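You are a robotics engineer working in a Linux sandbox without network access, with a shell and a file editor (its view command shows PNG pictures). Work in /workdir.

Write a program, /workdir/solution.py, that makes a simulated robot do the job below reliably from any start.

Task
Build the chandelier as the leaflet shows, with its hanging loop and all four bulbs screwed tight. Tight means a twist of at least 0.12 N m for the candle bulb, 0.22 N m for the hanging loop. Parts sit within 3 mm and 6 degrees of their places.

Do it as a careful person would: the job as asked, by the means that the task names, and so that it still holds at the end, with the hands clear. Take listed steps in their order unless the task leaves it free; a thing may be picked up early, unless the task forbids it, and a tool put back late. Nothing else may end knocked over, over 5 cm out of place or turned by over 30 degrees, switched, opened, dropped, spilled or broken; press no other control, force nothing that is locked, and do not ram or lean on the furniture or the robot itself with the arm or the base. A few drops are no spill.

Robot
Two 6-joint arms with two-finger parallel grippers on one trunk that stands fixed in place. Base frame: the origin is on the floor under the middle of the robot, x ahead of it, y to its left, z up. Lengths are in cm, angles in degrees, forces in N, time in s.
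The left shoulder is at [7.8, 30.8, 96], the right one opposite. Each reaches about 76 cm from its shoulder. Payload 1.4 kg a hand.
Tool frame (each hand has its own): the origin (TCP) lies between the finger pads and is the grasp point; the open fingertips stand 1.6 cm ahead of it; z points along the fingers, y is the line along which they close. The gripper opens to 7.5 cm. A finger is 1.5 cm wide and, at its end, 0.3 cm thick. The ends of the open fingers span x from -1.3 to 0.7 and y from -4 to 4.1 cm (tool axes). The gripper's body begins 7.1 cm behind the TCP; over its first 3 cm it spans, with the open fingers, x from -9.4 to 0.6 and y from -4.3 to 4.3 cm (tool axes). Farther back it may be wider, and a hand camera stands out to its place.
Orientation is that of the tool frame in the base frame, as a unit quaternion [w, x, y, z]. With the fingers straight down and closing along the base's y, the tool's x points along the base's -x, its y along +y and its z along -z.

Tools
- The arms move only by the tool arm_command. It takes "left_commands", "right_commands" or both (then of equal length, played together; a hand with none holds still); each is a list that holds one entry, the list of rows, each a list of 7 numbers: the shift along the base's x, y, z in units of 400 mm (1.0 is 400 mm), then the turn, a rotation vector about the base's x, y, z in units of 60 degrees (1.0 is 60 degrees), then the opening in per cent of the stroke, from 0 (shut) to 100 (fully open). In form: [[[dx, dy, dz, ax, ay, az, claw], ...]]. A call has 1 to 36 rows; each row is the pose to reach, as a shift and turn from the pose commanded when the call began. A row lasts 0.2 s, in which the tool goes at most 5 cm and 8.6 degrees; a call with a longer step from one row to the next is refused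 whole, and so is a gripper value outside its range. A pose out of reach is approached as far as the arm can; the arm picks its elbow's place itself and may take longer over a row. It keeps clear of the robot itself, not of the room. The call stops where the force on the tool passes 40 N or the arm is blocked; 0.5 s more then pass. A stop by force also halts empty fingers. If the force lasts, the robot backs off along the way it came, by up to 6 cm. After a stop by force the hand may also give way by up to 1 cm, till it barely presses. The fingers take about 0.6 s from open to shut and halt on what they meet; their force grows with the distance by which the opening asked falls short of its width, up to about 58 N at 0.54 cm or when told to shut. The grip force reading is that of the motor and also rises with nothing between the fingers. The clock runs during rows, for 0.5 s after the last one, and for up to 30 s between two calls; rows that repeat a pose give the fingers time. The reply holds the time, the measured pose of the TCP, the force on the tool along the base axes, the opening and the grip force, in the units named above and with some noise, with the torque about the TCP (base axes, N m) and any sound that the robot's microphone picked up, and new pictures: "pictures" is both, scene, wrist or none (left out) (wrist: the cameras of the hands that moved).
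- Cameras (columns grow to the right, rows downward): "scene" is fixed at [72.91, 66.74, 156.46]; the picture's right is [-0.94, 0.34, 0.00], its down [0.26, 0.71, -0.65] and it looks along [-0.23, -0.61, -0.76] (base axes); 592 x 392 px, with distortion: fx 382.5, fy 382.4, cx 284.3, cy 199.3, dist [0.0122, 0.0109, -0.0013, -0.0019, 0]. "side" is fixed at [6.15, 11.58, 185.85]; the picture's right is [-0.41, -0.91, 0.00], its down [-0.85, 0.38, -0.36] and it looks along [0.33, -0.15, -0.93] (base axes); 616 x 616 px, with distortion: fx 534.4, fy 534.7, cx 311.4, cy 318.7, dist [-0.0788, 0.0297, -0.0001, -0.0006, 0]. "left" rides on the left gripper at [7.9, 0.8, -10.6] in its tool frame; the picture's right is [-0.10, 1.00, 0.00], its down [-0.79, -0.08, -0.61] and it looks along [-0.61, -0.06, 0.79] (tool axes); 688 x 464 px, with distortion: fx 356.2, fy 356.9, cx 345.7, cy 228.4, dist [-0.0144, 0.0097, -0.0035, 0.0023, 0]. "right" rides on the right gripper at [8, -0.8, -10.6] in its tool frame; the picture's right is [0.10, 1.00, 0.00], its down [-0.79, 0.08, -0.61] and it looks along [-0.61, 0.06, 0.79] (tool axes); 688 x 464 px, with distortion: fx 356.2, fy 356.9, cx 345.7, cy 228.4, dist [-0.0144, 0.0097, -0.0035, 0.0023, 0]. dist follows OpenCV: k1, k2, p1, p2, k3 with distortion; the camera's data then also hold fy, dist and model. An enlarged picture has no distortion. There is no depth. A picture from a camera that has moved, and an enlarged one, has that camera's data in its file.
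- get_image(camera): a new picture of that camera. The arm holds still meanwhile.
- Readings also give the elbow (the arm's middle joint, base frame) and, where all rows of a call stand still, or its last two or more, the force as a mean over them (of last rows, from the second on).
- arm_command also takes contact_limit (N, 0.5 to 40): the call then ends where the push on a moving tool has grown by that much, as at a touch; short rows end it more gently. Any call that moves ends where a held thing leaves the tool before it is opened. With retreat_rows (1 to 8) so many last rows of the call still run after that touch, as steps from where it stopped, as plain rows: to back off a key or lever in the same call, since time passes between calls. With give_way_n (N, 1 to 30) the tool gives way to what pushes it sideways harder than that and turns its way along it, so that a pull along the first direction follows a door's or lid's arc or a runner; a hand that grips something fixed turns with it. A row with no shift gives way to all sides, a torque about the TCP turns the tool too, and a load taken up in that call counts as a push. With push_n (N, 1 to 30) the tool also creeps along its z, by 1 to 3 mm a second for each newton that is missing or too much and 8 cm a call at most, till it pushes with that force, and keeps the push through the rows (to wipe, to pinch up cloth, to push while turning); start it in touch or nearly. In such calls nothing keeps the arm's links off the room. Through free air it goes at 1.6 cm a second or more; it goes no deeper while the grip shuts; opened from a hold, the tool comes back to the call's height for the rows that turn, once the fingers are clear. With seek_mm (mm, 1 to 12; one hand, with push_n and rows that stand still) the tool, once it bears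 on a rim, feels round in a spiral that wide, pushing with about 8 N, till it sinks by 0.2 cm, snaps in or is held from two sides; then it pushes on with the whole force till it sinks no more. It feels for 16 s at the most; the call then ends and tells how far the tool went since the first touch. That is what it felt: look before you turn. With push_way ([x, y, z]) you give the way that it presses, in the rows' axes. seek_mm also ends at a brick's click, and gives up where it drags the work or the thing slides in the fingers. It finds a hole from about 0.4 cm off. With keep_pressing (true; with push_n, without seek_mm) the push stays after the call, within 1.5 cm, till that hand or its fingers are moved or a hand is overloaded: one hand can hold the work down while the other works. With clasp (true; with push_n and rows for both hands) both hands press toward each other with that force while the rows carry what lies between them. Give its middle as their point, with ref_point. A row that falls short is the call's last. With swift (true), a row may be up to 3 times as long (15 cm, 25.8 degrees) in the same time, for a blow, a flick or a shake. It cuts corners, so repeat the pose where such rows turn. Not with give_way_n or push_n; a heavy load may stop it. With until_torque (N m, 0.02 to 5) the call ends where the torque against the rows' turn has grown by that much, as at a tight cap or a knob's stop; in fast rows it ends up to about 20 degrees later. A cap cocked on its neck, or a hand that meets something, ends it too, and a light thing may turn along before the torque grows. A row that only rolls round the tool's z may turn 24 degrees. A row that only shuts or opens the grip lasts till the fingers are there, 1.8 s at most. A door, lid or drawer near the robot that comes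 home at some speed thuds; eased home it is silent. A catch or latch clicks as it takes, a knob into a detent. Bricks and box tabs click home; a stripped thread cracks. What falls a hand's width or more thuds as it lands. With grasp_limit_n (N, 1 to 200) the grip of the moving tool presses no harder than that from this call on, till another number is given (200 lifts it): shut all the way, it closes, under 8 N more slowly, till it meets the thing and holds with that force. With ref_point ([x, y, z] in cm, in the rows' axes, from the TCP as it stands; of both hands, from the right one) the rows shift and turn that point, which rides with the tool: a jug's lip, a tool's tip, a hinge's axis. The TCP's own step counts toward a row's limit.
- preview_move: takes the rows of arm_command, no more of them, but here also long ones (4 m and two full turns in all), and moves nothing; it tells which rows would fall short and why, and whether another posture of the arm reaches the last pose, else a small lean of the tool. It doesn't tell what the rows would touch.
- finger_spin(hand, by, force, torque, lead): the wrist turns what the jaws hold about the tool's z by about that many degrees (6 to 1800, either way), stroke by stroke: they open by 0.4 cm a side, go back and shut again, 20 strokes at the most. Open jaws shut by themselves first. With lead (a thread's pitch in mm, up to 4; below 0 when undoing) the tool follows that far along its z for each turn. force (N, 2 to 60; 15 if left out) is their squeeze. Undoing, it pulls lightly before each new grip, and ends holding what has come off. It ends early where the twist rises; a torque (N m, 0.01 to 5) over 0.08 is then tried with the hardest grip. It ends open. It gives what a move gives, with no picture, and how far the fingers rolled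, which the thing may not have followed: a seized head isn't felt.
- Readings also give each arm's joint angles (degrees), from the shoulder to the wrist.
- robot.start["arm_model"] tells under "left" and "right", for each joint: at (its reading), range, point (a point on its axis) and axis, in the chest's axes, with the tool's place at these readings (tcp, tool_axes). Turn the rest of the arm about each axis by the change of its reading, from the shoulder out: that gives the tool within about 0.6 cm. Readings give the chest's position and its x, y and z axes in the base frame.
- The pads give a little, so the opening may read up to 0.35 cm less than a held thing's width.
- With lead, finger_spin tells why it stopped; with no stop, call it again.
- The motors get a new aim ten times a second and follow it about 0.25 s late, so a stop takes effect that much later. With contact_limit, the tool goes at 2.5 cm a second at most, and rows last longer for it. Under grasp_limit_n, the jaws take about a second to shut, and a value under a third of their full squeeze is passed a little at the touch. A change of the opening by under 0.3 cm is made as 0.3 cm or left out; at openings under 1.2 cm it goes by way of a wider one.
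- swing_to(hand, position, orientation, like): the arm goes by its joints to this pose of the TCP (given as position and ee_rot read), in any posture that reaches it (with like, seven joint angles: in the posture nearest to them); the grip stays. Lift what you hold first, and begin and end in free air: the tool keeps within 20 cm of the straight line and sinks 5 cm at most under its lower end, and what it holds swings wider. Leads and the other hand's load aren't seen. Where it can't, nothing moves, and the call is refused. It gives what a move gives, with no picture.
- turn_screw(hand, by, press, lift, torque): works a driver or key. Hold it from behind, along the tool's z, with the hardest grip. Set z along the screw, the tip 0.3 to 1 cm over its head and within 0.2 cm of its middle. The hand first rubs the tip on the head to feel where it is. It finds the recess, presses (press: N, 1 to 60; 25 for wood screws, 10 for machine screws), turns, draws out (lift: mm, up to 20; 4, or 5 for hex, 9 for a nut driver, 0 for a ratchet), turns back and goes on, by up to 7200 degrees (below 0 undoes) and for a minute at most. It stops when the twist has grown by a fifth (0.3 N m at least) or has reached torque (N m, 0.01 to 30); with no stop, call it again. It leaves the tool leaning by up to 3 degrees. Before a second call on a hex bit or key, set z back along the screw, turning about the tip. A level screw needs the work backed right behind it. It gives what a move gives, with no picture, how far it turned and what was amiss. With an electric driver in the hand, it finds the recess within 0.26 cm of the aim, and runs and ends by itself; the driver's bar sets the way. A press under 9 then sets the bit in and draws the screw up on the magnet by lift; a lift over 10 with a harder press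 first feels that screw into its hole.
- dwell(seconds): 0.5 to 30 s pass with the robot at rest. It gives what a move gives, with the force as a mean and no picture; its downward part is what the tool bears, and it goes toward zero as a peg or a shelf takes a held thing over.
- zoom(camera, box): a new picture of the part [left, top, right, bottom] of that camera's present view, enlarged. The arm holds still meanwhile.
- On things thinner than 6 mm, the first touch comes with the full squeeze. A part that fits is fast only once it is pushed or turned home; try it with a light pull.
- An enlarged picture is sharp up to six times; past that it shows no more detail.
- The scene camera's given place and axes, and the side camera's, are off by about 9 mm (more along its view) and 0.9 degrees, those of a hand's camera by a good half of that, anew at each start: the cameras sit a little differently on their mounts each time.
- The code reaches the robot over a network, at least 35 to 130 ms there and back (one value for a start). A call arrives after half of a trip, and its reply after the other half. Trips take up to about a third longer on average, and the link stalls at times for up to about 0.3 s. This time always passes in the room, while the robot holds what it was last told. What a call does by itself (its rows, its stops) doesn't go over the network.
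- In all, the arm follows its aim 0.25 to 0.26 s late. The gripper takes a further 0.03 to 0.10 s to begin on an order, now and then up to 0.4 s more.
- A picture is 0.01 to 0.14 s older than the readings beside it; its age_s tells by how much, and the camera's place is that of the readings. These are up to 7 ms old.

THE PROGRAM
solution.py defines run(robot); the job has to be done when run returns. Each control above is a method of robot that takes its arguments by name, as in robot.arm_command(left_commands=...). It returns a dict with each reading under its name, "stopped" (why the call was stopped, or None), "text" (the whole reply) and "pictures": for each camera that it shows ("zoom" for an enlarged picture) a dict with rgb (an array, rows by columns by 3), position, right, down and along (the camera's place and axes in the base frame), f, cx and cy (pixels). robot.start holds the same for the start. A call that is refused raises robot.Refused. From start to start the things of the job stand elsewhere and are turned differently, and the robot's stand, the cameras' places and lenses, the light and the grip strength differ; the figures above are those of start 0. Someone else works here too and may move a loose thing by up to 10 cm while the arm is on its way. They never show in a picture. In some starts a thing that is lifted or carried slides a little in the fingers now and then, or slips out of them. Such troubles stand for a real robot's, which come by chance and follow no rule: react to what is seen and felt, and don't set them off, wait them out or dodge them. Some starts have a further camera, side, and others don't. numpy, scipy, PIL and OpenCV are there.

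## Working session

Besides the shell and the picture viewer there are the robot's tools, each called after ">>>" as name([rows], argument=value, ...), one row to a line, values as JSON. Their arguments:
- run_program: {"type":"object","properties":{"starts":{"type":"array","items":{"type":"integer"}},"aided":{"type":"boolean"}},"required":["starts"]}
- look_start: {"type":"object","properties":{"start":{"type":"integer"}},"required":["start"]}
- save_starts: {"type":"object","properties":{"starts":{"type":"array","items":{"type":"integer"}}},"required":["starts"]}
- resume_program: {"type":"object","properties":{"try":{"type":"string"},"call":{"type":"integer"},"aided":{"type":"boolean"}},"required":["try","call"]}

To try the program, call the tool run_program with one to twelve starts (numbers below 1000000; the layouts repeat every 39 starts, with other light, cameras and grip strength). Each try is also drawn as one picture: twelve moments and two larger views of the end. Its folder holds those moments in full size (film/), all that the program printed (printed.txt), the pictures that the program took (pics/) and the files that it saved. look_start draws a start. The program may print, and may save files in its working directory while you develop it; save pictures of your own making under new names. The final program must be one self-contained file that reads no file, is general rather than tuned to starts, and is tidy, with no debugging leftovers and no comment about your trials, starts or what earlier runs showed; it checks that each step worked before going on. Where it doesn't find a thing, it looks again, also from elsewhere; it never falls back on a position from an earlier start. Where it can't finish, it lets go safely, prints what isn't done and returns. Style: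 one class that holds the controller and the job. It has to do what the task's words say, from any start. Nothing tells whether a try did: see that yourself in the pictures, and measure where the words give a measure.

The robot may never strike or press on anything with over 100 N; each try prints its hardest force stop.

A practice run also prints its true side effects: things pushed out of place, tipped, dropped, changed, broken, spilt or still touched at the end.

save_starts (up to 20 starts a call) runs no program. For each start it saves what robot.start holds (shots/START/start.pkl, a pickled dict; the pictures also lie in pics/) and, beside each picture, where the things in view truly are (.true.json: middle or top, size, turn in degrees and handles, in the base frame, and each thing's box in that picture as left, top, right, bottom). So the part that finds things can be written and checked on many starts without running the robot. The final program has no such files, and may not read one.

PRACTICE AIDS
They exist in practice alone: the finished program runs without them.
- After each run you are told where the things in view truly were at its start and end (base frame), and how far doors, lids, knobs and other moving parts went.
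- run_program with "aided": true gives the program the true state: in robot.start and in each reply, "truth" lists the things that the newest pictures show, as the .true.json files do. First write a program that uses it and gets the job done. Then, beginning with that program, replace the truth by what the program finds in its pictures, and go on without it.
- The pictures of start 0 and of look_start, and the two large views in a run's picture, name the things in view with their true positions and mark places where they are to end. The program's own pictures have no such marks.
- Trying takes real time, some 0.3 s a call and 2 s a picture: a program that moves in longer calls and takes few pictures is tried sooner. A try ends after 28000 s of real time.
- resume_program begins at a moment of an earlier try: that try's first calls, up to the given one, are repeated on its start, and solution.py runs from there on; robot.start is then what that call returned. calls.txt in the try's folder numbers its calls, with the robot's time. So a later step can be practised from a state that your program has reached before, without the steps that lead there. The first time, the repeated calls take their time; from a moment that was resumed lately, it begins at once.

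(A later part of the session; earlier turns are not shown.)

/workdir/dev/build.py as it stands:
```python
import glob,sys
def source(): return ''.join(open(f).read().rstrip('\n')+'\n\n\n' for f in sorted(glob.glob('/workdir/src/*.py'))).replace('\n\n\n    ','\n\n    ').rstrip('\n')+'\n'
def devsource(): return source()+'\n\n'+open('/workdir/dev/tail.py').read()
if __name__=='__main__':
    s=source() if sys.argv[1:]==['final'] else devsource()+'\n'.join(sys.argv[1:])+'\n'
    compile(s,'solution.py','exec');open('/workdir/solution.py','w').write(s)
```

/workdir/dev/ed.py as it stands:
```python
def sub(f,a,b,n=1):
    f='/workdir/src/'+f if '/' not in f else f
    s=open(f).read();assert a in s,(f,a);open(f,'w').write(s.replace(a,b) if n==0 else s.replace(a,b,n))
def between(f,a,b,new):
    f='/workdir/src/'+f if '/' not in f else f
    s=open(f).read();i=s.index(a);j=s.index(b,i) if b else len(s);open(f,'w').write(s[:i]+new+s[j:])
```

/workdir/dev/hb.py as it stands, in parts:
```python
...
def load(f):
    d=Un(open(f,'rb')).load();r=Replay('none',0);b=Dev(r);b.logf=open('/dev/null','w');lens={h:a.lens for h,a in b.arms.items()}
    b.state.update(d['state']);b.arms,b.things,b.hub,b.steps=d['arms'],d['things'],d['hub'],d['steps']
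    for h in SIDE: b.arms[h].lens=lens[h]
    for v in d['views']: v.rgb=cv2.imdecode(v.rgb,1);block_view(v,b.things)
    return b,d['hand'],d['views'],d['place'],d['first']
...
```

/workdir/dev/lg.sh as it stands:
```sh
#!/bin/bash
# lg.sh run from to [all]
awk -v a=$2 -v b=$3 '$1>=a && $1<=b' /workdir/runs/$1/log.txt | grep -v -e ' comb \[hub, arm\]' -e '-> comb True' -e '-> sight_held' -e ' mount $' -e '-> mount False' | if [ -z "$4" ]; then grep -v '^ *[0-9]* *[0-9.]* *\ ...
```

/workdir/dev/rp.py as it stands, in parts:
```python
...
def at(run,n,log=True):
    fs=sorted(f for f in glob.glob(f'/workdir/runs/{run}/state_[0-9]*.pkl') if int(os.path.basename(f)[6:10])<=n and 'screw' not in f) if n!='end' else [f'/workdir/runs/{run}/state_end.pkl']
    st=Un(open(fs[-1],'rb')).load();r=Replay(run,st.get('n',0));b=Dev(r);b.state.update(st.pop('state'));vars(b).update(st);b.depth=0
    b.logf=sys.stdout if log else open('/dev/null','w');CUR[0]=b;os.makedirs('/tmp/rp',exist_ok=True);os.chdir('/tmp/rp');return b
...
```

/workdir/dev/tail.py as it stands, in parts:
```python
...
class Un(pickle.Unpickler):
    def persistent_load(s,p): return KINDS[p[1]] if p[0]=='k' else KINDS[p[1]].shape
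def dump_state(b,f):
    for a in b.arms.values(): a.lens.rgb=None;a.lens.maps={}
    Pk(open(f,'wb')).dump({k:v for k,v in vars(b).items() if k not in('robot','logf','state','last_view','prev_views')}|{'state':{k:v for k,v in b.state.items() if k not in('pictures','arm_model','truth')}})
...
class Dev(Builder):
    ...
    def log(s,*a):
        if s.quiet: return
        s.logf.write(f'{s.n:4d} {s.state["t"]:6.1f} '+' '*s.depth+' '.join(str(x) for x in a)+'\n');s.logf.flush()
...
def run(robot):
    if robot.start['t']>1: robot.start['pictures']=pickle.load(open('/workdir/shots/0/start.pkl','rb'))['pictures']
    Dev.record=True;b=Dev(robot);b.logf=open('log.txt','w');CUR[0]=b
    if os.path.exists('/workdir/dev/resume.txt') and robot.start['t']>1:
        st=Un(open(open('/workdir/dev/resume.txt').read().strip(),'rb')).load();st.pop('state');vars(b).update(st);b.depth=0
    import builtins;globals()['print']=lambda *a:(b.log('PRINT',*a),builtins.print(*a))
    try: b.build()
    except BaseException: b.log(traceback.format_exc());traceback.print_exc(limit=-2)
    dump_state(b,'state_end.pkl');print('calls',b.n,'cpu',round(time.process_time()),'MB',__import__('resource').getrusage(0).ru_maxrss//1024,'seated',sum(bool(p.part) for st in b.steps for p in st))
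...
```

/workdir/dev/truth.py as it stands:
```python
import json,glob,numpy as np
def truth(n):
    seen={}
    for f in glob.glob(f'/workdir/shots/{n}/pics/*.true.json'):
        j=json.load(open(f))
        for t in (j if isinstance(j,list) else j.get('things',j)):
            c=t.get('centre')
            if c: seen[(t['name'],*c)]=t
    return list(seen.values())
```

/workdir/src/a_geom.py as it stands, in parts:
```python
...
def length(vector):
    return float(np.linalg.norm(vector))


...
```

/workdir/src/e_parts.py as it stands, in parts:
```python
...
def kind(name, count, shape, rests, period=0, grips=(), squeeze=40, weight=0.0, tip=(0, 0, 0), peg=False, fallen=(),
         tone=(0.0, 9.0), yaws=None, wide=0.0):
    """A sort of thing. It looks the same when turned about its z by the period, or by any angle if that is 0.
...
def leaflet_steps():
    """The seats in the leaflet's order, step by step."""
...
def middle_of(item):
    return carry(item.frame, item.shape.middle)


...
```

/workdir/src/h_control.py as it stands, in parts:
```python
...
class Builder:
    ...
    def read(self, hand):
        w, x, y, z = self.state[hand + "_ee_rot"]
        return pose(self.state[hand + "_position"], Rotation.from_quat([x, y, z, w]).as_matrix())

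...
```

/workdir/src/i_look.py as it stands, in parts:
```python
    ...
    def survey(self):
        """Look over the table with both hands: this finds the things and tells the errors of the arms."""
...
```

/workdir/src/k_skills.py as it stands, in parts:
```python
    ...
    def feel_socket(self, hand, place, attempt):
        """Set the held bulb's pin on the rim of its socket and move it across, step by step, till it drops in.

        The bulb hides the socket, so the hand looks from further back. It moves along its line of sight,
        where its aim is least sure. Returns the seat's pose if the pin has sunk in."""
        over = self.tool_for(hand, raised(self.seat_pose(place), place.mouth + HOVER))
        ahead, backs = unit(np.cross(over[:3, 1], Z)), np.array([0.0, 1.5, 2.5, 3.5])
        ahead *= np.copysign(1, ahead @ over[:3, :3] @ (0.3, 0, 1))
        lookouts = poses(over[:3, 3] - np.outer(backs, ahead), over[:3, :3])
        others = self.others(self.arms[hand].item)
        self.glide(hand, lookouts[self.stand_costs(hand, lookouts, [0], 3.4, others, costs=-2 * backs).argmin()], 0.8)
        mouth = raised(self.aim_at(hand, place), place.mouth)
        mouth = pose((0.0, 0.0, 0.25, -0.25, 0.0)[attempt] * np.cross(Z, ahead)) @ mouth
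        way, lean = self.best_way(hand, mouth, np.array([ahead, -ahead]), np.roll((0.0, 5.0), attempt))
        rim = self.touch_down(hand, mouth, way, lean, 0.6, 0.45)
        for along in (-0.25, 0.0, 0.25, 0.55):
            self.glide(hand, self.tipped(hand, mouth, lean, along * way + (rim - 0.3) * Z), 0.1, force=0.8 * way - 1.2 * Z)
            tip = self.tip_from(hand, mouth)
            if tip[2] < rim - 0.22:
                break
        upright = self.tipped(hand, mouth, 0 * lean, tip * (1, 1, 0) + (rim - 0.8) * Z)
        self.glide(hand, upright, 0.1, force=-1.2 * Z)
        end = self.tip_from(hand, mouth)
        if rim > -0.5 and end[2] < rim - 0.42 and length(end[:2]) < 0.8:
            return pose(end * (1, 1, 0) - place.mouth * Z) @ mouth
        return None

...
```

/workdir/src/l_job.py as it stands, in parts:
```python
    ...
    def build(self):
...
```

```bash
cd /workdir/dev; cat > sv.py <<'EOF'
from rp import *
from truth import truth
import rp
rp.dump_state=lambda *a:None
for run in sys.argv[1:]:
    b=at(run,0,False);t0=time.process_time()
    try: b.survey()
    except EOFError as e: print(e)
    t=b.table;n=int(run.split('start')[1]);T=truth(n) or truth(n%39);bad=[]
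    for q in T:
        same=[i for i in b.things if i.kind.name.split()[-1]==q['name'].split()[-1]]
        if same:
            d=min(length(middle_of(i)[:2]-q['centre'][:2]) for i in same)
            if d>0.5: bad.append((q['name'],round(d,1)))
    print(run,t.near,t.right,t.left,len(b.things),'calls',b.n,'cpu',round(time.process_time()-t0),bad)
EOF
(python sv.py 027_start14 026_start8 027_start10 027_start40 > /tmp/sv.txt 2>&1 &); python mock.py 1 3; cat /tmp/sv.txt
```

```text
The chandelier is built.
1 calls 640 t 1386 pics 168 cpu 47 seated 20
The chandelier is built.
3 calls 626 t 1374 pics 163 cpu 68 seated 20
```

```bash
cd /workdir; for s in 42 44 48 39 10 40; do echo $s $(grep -e '-> choose {' runs/027_start$s/log.txt | grep -e bulb -e 'cost=inf' | awk '{print $1}' | uniq | tr '\n' ' '); done; cat /tmp/sv.txt; cat > dev/rs.sh <<'EOF'
#!/bin/bash
# rs.sh run call : prepare a resume
ls /workdir/runs/$1/state_$(printf %04d $2)_m*.pkl | head -1 > /workdir/dev/resume.txt; cat /workdir/dev/resume.txt; cd /workdir; python dev/build.py "${@:3}"
EOF
chmod +x dev/rs.sh
```

```text
42 556 686 769 835 854 914 974 1080
44 552 618 679 775 848 861 898 917 936
48 593 659 741 814 847
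39 571 636 701 779 792
10 293 495
40 289
```

```bash
cd /workdir/dev; cat > /tmp/ed3.py <<'EOF'
from ed import *
sub('/workdir/dev/tail.py',"def dump_state(","def patch(b):\n    for old,new in zip(sum(b.steps,[]),sum(leaflet_steps(),[])): old.thread=new.thread\ndef dump_state(")
sub('/workdir/dev/tail.py',"vars(b).update(st);b.depth=0","vars(b).update(st);b.depth=0;patch(b)")
sub('/workdir/dev/rp.py',"vars(b).update(st);b.depth=0","vars(b).update(st);b.depth=0;patch(b)")
EOF
PYTHONPATH=/workdir/dev python /tmp/ed3.py; ./rs.sh 027_start42 556; sleep 45; cat /tmp/sv.txt
```

```text
/workdir/runs/027_start42/state_0556_mount.pkl
```

>>> resume_program(try="027_start42", call=556)

```text
start 42: the program ran to its end; ended at 1749 s after 310 calls; force stops 0; side effects: none; picture: runs/028_start42/film.png
truly, at the start (base frame, cm): chandelier hub middle [42.7, 12.9, 83.2], turned -88.0 degrees; chandelier arm middle [28.5, 30.9, 80.7], turned 90.0 degrees; candle cup middle [56.4, 48.6, 74.8], turned 124.0 degrees; candle sleeve middle [53.1, 11.4, 76.6], turned 108.0 degrees; chandelier arm middle [33.7, 30.9, 80.7], turned 90.0 degrees; candle cup middle [60.2, 22.4, 74.8], turned -75.0 degrees; candle sleeve middle [48.8, -9.8, 76.6], turned 23.0 degrees; chandelier arm middle [38.9, 30.9, 80.7], turned 90.0 degrees; candle cup middle [34.7, 43.1, 74.8], turned -78.0 degrees; candle sleeve middle [54.9, -24.1, 76.6], turned 6.0 degrees; chandelier arm middle [44.1, 30.9, 80.7], turned 90.0 degrees; candle cup middle [27.4, 17.4, 74.8], turned -17.0 degrees; candle sleeve middle [41.4, -18.2, 76.6], turned 2.0 degrees; hub cover middle [29.6, -39.4, 75.5], turned -4.0 degrees; oak column middle [50.2, 2.9, 77.9], turned 117.0 degrees; brass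 collar middle [58.5, 7.7, 74.8], turned 165.0 degrees
truly, at the end (base frame, cm): chandelier hub middle [32.6, 3.1, 83.2], turned -44.0 degrees; chandelier arm middle [38.1, -2.5, 80.1], turned -46.0 degrees; candle cup middle [23.6, 11.8, 80.5], turned -99.0 degrees; candle sleeve middle [41.3, 12.1, 83.4], turned 122.0 degrees; chandelier arm middle [38.1, 8.8, 80.1], turned 45.0 degrees; candle cup middle [23.7, -5.7, 80.5], turned -153.0 degrees; candle sleeve middle [23.7, -5.7, 83.4], turned -19.0 degrees; chandelier arm middle [27.0, -2.6, 80.1], turned -135.0 degrees; candle cup middle [41.3, 12.1, 80.4], turned 176.0 degrees; candle sleeve middle [41.3, -5.7, 83.4], turned 93.0 degrees; chandelier arm middle [26.9, 8.7, 80.1], turned 135.0 degrees; candle cup middle [41.3, -5.6, 80.4], turned -4.0 degrees; candle sleeve middle [23.7, 12.0, 83.4], turned -47.0 degrees; hub cover middle [32.6, 3.2, 80.3], turned 159.0 degrees; oak column middle [32.6, 3.2, 85.7], turned 159.0 degrees; brass collar middle [32.6, 3.2, 90.4], turned 162.0 degrees
The chandelier is built.
calls 866 cpu 17 MB 157 seated 20
```

```bash
cd /workdir/dev; cat /tmp/sv.txt; cat > bl.sh <<'EOF'
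#!/bin/bash
grep -e '-> choose {' -e ' tip \[[^]]*\]$' -e 'feel_socket' -e 'fit sight_base' -e 'sight_held True' -e PRINT -e '-> inspect' -e '-> screw' -e ' ! ' /workdir/runs/$1/log.txt | grep -v ' \. [lr] ' | sed -E 's/ +/ /g; s/\[ /[/g; s/ \]/]/g; s/([ [-])0\./\1./g; s/^ ?([0-9]+) [0-9.]+/\1/' | cut -c1-${W:-150}
EOF
chmod +x bl.sh; ./bl.sh 028_start42
```

```text
027_start14 15.5 -55.5 74.5 24 calls 42 cpu 42 [('chandelier hub', 0.7), ('chandelier arm', 0.6), ('candle cup', 0.6), ('candle sleeve', 0.6), ('chandelier arm', 0.6), ('candle cup', 0.5), ('candle sleeve', 0.8), ('chandelier arm', 0.6), ('candle cup', 0.6), ('candle sleeve', 0.7), ('chandelier arm', 0.6), ('candle cup', 0.7), ('candle sleeve', 0.8), ('hub cover', 0.8), ('oak column', 0.7), ('brass collar', 0.6)]
026_start8 25.5 -75.5 55.5 24 calls 42 cpu 44 [('chandelier arm', 0.6), ('candle cup', 0.6), ('chandelier arm', 0.6), ('candle cup', 0.6), ('chandelier arm', 0.6), ('candle cup', 0.7), ('chandelier arm', 0.6), ('candle cup', 0.6)]
027_start10 21.5 -65.5 64.5 24 calls 42 cpu 45 [('chandelier hub', 1.0), ('chandelier arm', 0.9), ('candle cup', 1.0), ('candle sleeve', 0.9), ('chandelier arm', 1.0), ('candle cup', 1.1), ('candle sleeve', 0.8), ('chandelier arm', 1.0), ('candle cup', 0.9), ('candle sleeve', 0.9), ('chandelier arm', 1.0), ('candle cup', 1.0), ('candle sleeve', 0.8), ('hub cover', 0.7), ('oak column', 0.8), ('brass collar', 0.9)]
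027_start40 20.5 -75.5 55.5 24 calls 42 cpu 41 [('chandelier hub', 0.9), ('chandelier arm', 0.9), ('candle cup', 1.0), ('candle sleeve', 1.1), ('chandelier arm', 0.9), ('candle cup', 0.9), ('candle sleeve', 0.9), ('chandelier arm', 0.9), ('candle cup', 0.9), ('candle sleeve', 1.0), ('chandelier arm', 0.9), ('candle cup', 1.0), ('candle sleeve', 1.0), ('hub cover', 1.0), ('oak column', 1.1), ('brass collar', 0.9)]
556 -> choose {cost=2.13 item=bulb@[48.89 -41.48 75.67] seat=seat:bulb180 hand=right grasp=<[-.64 -. 5.04] tilt 45 yaw 0> opening=5.74 drop=0.86 yaw=2
564 feel_socket
567 -> sight_held True [-.29 .08 .07 -.33 -.51 -.59] 
567 fit sight_base .74 share .69 [-.09 . .08 .18 .11 .24]
567 fit sight_base .74 share .69 [-.09 . .08 .18 .11 .24]
569 tip [.22 -.39 .1]
570 tip [.02 -.05 -.08]
571 tip [-.02 .04 -.26]
572 tip [-.08 .36 -.36]
572 -> feel_socket <[23.49 -5.28 84.82] tilt 0 yaw -135> cpu .8
572 tip [. . .14]
572 tip [. . .14]
572 tip [. . .14]
576 fit sight_base .55 share .28 [. -.28 .06 -.02 -.01 -.77]
576 fit sight_base .54 share .27 [-.16 -.12 .06 . .02 .59]
576 -> inspect .88 
578 fit sight_base .62 share .74 [.02 .12 .04 -.06 -.02 .26]
626 -> screw True cpu .9
627 fit sight_base .64 share .69 [-.07 . .07 -.08 -. -.2]
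627 -> inspect .16 
627 -> choose {cost=2.94 item=bulb@[54.56 -14.62 75.64] seat=seat:bulb0 hand=right grasp=<[-.78 . 4.85] tilt 60 yaw 180> opening=5.74 drop=0.86 yaw=60
635 feel_socket
638 -> sight_held True [.07 .03 -.18 -.09 1.33 .3] 
638 fit sight_base .62 share .49 [-.24 -.07 .17 .01 -.12 .09]
638 fit sight_base .08 share .47 [-.02 .21 -.02 .01 .05 .02]
640 tip [.01 -.22 -.18]
642 tip [.27 -.66 -.05]
643 tip [-.32 .04 -.18]
644 tip [-.02 .04 -.51]
645 tip [.26 -.2 -.69]
645 -> feel_socket <[41.26 11.92 84.95] tilt 0 yaw 46> cpu 1.1
645 tip [. . -.19]
645 tip [. . -.19]
645 tip [. . -.19]
649 -> inspect .90 
652 fit sight_base .60 share .64 [.12 .11 .04 -.01 -.11 -.57]
708 -> screw True cpu 1.1
709 fit sight_base .63 share .60 [-.05 -.02 .05 -.09 -.19 -1.06]
709 -> inspect .15 
709 -> choose {cost=3.68 item=bulb@[61.73 -4.22 75.64] seat=seat:bulb-90 hand=right grasp=<[-.61 -.16 5.04] tilt 45 yaw 15> opening=4.44 drop=0.86 yaw
717 feel_socket
720 -> sight_held True [-.36 .08 -.06 -.37 -1. -.6] 
720 fit sight_base .69 share .81 [-.03 -.06 .05 .07 -.04 -.04]
720 fit sight_base .68 share .81 [-.02 -.07 .07 .03 -.08 -.07]
722 tip [.07 -.62 -.09]
723 tip [.02 .06 -.14]
724 tip [.11 .1 -.34]
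725 tip [.33 -.14 -.76]
725 -> feel_socket <[41.42 -5.75 85.] tilt 0 yaw -45> cpu .7
725 tip [. . -.26]
725 tip [. . -.26]
725 tip [. . -.26]
729 fit sight_base .52 share .28 [.24 -.14 . .01 -.03 -.7]
729 fit sight_base .48 share .29 [. -.05 .02 -.02 .01 1.22]
731 fit sight_base .56 share .64 [-.01 .19 -.09 -.24 -.13 1.48]
733 fit sight_base .53 share .72 [-.04 .05 -.01 -.16 -.15 -.17]
733 -> inspect .65 cpu .9
735 fit sight_base .71 share .67 [-.1 -.2 -.06 -.04 -.14 .74]
785 -> screw True cpu .7
786 fit sight_base .70 share .64 [-.06 .06 -.07 -.03 -.08 -1.31]
786 -> inspect .05 
786 -> choose {cost=7.64 item=bulb@[43.13 -29.59 75.77] seat=seat:bulb90 hand=right grasp=<[-.35 . 4.6] tilt 60 yaw 180> opening=5.74 drop=0.86 yaw=-3
793 feel_socket
796 -> sight_held True [.07 .04 -.08 -.16 1.51 .52] 
796 fit sight_base .68 share .44 [-.13 -.05 .12 -.02 -.07 .02]
796 fit sight_base .65 share .44 [-.16 .02 .08 -.04 -.01 .01]
798 tip [.14 -.53 -.08]
799 tip [-.05 -.13 -.44]
800 tip [-.1 .26 -.48]
801 feel_socket
804 -> sight_held True [.28 -.04 -.61 .15 8.38 -.58] 
804 fit sight_base .68 share .44 [-.16 -.12 .15 -.01 -.13 .03]
804 fit sight_base .28 share .44 [-.13 .23 -. .01 -.05 -.02]
806 tip [-.07 .65 -.06]
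807 tip [. .39 -.08]
808 tip [. -.1 -.42]
809 tip [-.09 -.05 -.63]
809 -> feel_socket <[23.18 11.82 84.97] tilt 0 yaw 135> cpu .7
809 tip [. . -.13]
809 tip [. . -.13]
809 tip [. . -.13]
813 -> inspect .78 
816 fit sight_base .48 share .67 [.15 .23 .02 -.12 .02 .19]
864 -> screw True cpu 1.1
865 fit sight_base .48 share .62 [-.02 -.06 -.02 -.12 -. -.56]
865 -> inspect .01 
866 PRINT The chandelier is built.
866 PRINT calls 866 cpu 17 MB 157 seated 20
```

```bash
cd /workdir/dev; ls -l --time-style=full-iso ../runs/028_start42/{state_0556_mount.pkl,state_end.pkl,film.png} | awk '{print $7,$9}'; cat > /tmp/ed3.py <<'EOF'
from ed import *
sub('k_skills.py','end[2] < rim - 0.42','end[2] < rim - 0.36')
sub('/workdir/dev/tail.py',"st=Un(open(open('/workdir/dev/resume.txt').read().strip(),'rb')).load()","st=min((Un(open(f,'rb')).load() for f in open('/workdir/dev/resume.txt').read().split()),key=lambda st:abs(st['state']['t']-robot.start['t']))")
EOF
PYTHONPATH=/workdir/dev python /tmp/ed3.py; cat > rs.sh <<'EOF'
#!/bin/bash
# rs.sh run:call ... : prepare resumes
: > /workdir/dev/resume.txt
for a in "$@"; do ls /workdir/runs/${a%:*}/state_$(printf %04d ${a#*:})_m*.pkl | head -1 >> /workdir/dev/resume.txt; done; cat /workdir/dev/resume.txt; cd /workdir; python dev/build.py
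EOF
./rs.sh 027_start10:495 027_start40:289 027_start44:848 027_start48:741
```

```text
00:00:00.000000000 ../runs/028_start42/film.png
18:46:16.793439247 ../runs/028_start42/state_0556_mount.pkl
19:20:03.442267637 ../runs/028_start42/state_end.pkl
/workdir/runs/027_start10/state_0495_mount.pkl
/workdir/runs/027_start40/state_0289_mount.pkl
/workdir/runs/027_start44/state_0848_mount.pkl
/workdir/runs/027_start48/state_0741_mount.pkl
```

>>> resume_program(try="027_start10", call=495)

```text
start 10: the program ran to its end; ended at 1847 s after 428 calls; force stops 1, the hardest at 40 N; side effects: none; picture: runs/029_start10/film.png
truly, at the start (base frame, cm): chandelier hub middle [53.2, 10.8, 83.2], turned 167.0 degrees; chandelier arm middle [28.5, 25.9, 80.7], turned 90.0 degrees; candle cup middle [50.6, 41.7, 74.8], turned -127.0 degrees; candle sleeve middle [32.7, -2.4, 76.6], turned 13.0 degrees; chandelier arm middle [33.7, 25.9, 80.7], turned 90.0 degrees; candle cup middle [74.2, 44.7, 74.8], turned -65.0 degrees; candle sleeve middle [31.1, 3.3, 76.6], turned 124.0 degrees; chandelier arm middle [38.9, 25.9, 80.7], turned 90.0 degrees; candle cup middle [43.4, -1.8, 74.8], turned -128.0 degrees; candle sleeve middle [47.1, -16.6, 76.6], turned -117.0 degrees; chandelier arm middle [44.1, 25.9, 80.7], turned 90.0 degrees; candle cup middle [64.2, 28.7, 74.8], turned -64.0 degrees; candle sleeve middle [55.7, -30.6, 76.6], turned 3.0 degrees; hub cover middle [32.0, -38.5, 75.5], turned -90.0 degrees; oak column middle [60.9, -39.1, 77.9], turned 34.0 degrees; brass collar middle [52.8, -18.5, 74.8], turned 92.0 degrees
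truly, at the end (base frame, cm): chandelier hub middle [32.9, 1.9, 83.2], turned 138.0 degrees; chandelier arm middle [39.0, -3.2, 80.1], turned -40.0 degrees; candle cup middle [41.3, 11.1, 80.4], turned -140.0 degrees; candle sleeve middle [24.4, -7.2, 83.4], turned -23.0 degrees; chandelier arm middle [27.1, 7.3, 80.1], turned 136.0 degrees; candle cup middle [24.4, -7.2, 80.4], turned -155.0 degrees; candle sleeve middle [23.8, 10.4, 83.4], turned -71.0 degrees; chandelier arm middle [38.3, 7.8, 80.1], turned 47.0 degrees; candle cup middle [42.5, -6.1, 80.4], turned -2.0 degrees; candle sleeve middle [42.5, -6.1, 83.4], turned -77.0 degrees; chandelier arm middle [27.6, -3.9, 80.1], turned -133.0 degrees; candle cup middle [23.8, 10.5, 80.4], turned -123.0 degrees; candle sleeve middle [41.4, 11.1, 83.4], turned 62.0 degrees; hub cover middle [32.9, 1.9, 80.3], turned -60.0 degrees; oak column middle [32.9, 1.9, 85.7], turned 115.0 degrees; brass collar middle [32.9, 2.0, 90.4], turned 159.0 degrees
Setback: the right arm was stopped: stopped in row 3 (right hand): the force on the tool passed its limit at 40 N (the readings are from after the stop); the commanded pose is now the measured one.
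Setback: the candle bulb does not go onto its seat.
Setback: the chandelier is not where it stood.
Setback: the chandelier is not where it stood.
Traceback (most recent call last):
  File "solution.py", line 2254, in persist
    self.recover()
    ~~~~~~~~~~~~^^
  File "solution.py", line 2383, in _rec
    if s.setbacks>3: raise RuntimeError('dev abort')
                     ^^^^^^^^^^^^^^^^^^^^^^^^^^^^^^^
RuntimeError: dev abort
calls 923 cpu 117 MB 227 seated 19
```

```bash
cd /workdir/dev; ls ../runs | tail -2; W=170 ./lg.sh 029_start10 495 520 all | head -60
```

```text
028_start42
029_start10
 495 973.8 mount
 495 973.8 -> choose {cost=inf item=cup@[75.2 44.26 74.85] seat=seat:cup180} 
 495 973.8 -> choose_spot {cost=inf} 
 496 978.5 . l 19 [63.28 38.52 90.61] miss [-.1 -.1 -.22 .42 .3 .05] [-8. -2. -.] op 6.55
 497 978.5 -> sight_loose True cup@[75.07 44.2 74.81] .68 
 497 978.5 rake
 497 978.5 -> choose_rake {cost=2.22 hand=left tool=<[73.97 43.9 76.8] tilt 45 yaw -75> pull=[-5.88 -1.21 .]} 
 498 982.8 . l 16 [73.98 43.74 79.65] miss [.01 -.16 -.14 .25 -.09 -.13] [-14. -5. 3.] op .0
 499 985.0 . l 8 [73.89 43.93 76.85] miss [-.06 -.08 .06 .17 .04 .03] [-5. -2. 2.] op .0
 500 986.4 . l 4 [73.61 43.85 75.97] miss [-.38 -.02 -.52 -.14 1.06 .16] F[-. -. -2.] [-2. -. 4.] op .0
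 501 990.4 . l 17 [67.74 42.55 76.04] miss [-.36 -.14 -.44 -.47 1.24 -.41] F[-1.76 -.36 -2.] [7. 1. .] op .0
 502 992.2 . l 6 [67.63 42.54 81.02] miss [-.09 -.09 -.01 . .2 -.07] [-1. . -4.] op .0
 503 996.2 . l 17 [61.82 41.04 86.91] miss [-.1 .22 -.68 -.11 .75 .26] [-6. -1. -2.] op .0
 504 996.2 -> sight_loose True cup@[69.11 42.83 74.81] .69 
 504 996.2 mount
 504 996.2 -> choose {cost=3.09 item=cup@[69.11 42.83 74.81] seat=seat:cup180 hand=left grasp=<[-.41 -.11 1.86] tilt 38 yaw -165> opening=7.70 drop=1.80 yaw=45.00} 
 504 996.2 take
 505 998.5 . l 7 [68.83 42.65 80.7] miss [.15 -.06 .38 -.11 -.28 -.29] [-6. -1. 1.] op 7.47
 506 998.5 -> sight_loose True cup@[69.06 42.88 74.72] .71 
 507 1000.3 . l 5 [68.52 42.65 77.1] miss [-.17 .12 -.12 -.07 .04 .23] [-. -. 2.] op 7.47
 508 1001.9 . l 5 [68.84 42.76 76.04] miss [.18 .09 .31 .27 -.65 -.03] [1. . 1.] op 7.47
 509 1003.1 . l 3 [68.62 42.64 75.7] miss [-.03 -.12 -.02 -.3 .12 -.13] [-7. -2. 1.] op 7.47
 510 1005.0 -> grip 5.24 
 511 1006.8 . l 6 [68.72 42.65 80.43] miss [.13 -. .21 .02 -.73 -.15] [4. 1. -2.] op 5.24 tip [44.51 32.42 -7.67]
 511 1006.8 insert
 512 1012.9 . l 26 [24.77 -6.86 90.04] miss [.09 .14 .03 .56 -.1 -.17] [1. -. 1.] op 5.24 tip [. -17.77 1.93]
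 512 1012.9 feel_in
 514 1012.9 fit sight_held .65 share 1.76 [.02 -. .02 -.12 .08 .16]
 514 1012.9 fit sight_base .70 share .62 [-.16 .1 .08 -.05 .12 .]
 514 1012.9 fit sight_base .70 share .62 [-.16 .09 .07 -.05 .12 .]
 514 1012.9 -> aim_at <[24.65 -7.31 79.64] tilt 0 yaw -135> 
 515 1015.0 . l 4 [24.88 -6.66 89.14] miss [-.07 -.05 .05 .03 .02 .06] [-. -. 2.] op 5.24 tip [.34 .16 1.04]
 517 1015.0 fit sight_held .67 share 1.76 [-.02 . .02 .01 -.07 -.01]
 517 1015.0 fit sight_base .73 share .52 [-.07 -.04 .06 -.06 .21 .]
 517 1015.0 fit sight_base .73 share .52 [-.07 -.04 .06 -.06 .22 .]
 517 1015.0 -> aim_at <[24.61 -7.33 79.64] tilt 0 yaw -135> cpu .5
 518 1017.2 . l 4 [24.85 -6.56 88.61] miss [-.14 .02 .01 .04 .07 -.11] [-1. 1. 2.] op 5.24 tip [.07 .14 .51]
 519 1019.0 . l 6 [24.73 -6.55 87.73] miss [-.15 .09 -.16 .06 .45 -.14] F[-. -. -1.2] [-1. 1. 1.] op 5.24 tip [.05 .21 -.37]
 519 1019.0 tip [.05 .21 -.37]
 520 1020.6 . l 5 [24.97 -6.7 88.49] miss [.06 -.08 -.11 .15 -.05 -.] [1. -. -3.] op 5.24 tip [.28 .05 .38]
```

```bash
cd /workdir; ls runs | tail -20; cd dev; ./bl.sh 029_start10 | tail -80
```

```text
026_start16
026_start2
026_start4
026_start6
026_start7
026_start8
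027_start10
027_start12
027_start14
027_start15
027_start17
027_start18
027_start39
027_start4
027_start40
027_start42
027_start44
027_start48
028_start42
029_start10
813 -> sight_held True [.01 .01 -.12 -.01 1.53 .12] 
813 fit sight_base .22 share .28 [.04 .11 .26 -.03 . .]
813 fit sight_base .15 share .30 [. .01 .06 .06 .01 -.]
815 tip [.25 .5 -.04]
816 tip [-.11 .16 -.23]
817 tip [-. -.06 -.23]
818 tip [-.02 -.32 -.24]
819 tip [-.45 -.64 -.42]
820 tip [-.76 -.53 -1.3]
821 feel_socket
824 -> sight_held True [.03 .01 -.07 -.01 .27 .12] 
826 tip [-.32 -.88 -1.02]
828 tip [-.7 -.61 -1.26]
830 tip [-.31 -.88 -.98]
831 tip [-.93 .01 -1.77]
832 tip [-1.11 -.26 -2.14]
833 feel_socket
836 -> sight_held True [-. .02 -.02 -.01 .17 .14] 
836 fit sight_base .15 share .22 [.2 -.23 .19 -.01 -. .]
836 fit sight_base .07 share .24 [.07 -.06 -.02 . -.01 -.]
838 tip [.38 .66 .]
840 tip [.23 .57 .01]
841 tip [.17 .33 -.05]
842 tip [.17 .05 -.05]
843 tip [.14 -.14 -.06]
844 tip [.01 -.47 -.24]
845 tip [.09 -.17 -.22]
846 feel_socket
849 -> sight_held True [-. -.01 .03 -. -.15 .03] 
849 fit sight_base .27 share .20 [.61 -.23 .2 -.02 -.01 .]
849 fit sight_base .01 share .24 [.05 -.03 -.03 . -.01 -.]
851 tip [-.42 -.9 -1.06]
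853 tip [-.36 -.86 -.89]
855 tip [-.09 -.56 -.2]
856 tip [-.08 -.47 -.16]
857 tip [-.09 -.11 -.18]
858 tip [-.06 -.02 -.14]
859 tip [.2 .19 -.15]
860 tip [.31 .13 -.23]
861 PRINT Setback: the candle bulb does not go onto its seat.
864 -> sight_held True [-.03 -.02 .04 .02 .63 -.31] 
869 -> choose {cost=8.34 item=bulb@[47.04 -31.57 75.66] seat=seat:bulb-90 hand=right grasp=<[-.89 . 4.52] tilt 82 yaw 180> opening=5.74 drop=0.86 yaw=
877 feel_socket
880 -> sight_held True [.14 .04 .12 -.03 1.35 .49] 
880 fit sight_base .31 share .29 [.29 -.11 .15 .05 .03 .]
880 fit sight_base .12 share .31 [-.01 -.07 .08 .01 -. -.]
882 tip [-.36 -.76 -1.08]
884 tip [-.45 -.81 -.99]
886 tip [-.49 -.69 -.92]
887 tip [-.47 -.44 -1.49]
888 tip [-.76 -.65 -2.29]
889 feel_socket
892 -> sight_held True [.03 .03 -.05 -.02 .22 .28] 
892 fit sight_base .30 share .27 [.22 -.14 .23 -.03 -.02 .]
892 fit sight_base .24 share .28 [-.04 .02 .05 . .01 -.]
894 tip [.09 .68 -.29]
895 tip [.22 .24 -.3]
896 tip [.14 -.15 -.35]
897 tip [-.22 -.37 -.7]
898 tip [-.5 -.36 -1.45]
898 -> feel_socket <[41.45 -8.01 84.88] tilt 0 yaw -45> cpu .8
898 tip [. . -.95]
898 tip [. . -.95]
898 tip [. . -.95]
904 fit sight_base .11 share .56 [-.03 .16 -.01 .04 .01 .18]
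906 fit sight_base .31 share .88 [.1 .23 .01 .11 .07 49.84]
908 fit sight_base .32 share .84 [-.02 .32 .03 .02 -.05 45.32]
910 fit sight_base .29 share .83 [.12 .25 .02 -.02 -.02 45.18]
912 fit sight_base .26 share .85 [.17 .18 .03 -.05 -.09 45.08]
912 -> inspect SETBACK the chandelier is not where it stood cpu 46.2
912 PRINT Setback: the chandelier is not where it stood.
913 fit sight_base .20 share .74 [.57 .51 .04 .06 -.01 .32]
915 fit sight_base .11 share .43 [.63 .79 .03 .01 -.01 -.01]
917 fit sight_base .32 share .86 [.13 .12 .05 .03 -.01 45.41]
919 fit sight_base .32 share .71 [-.01 .26 .05 .09 . 45.26]
921 fit sight_base .27 share .93 [.38 .32 . .09 .04 49.73]
923 fit sight_base .31 share .91 [.22 .12 .01 .05 .01 45.35]
923 -> inspect SETBACK the chandelier is not where it stood cpu 38.6
923 PRINT Setback: the chandelier is not where it stood.
923 PRINT calls 923 cpu 117 MB 227 seated 19
```

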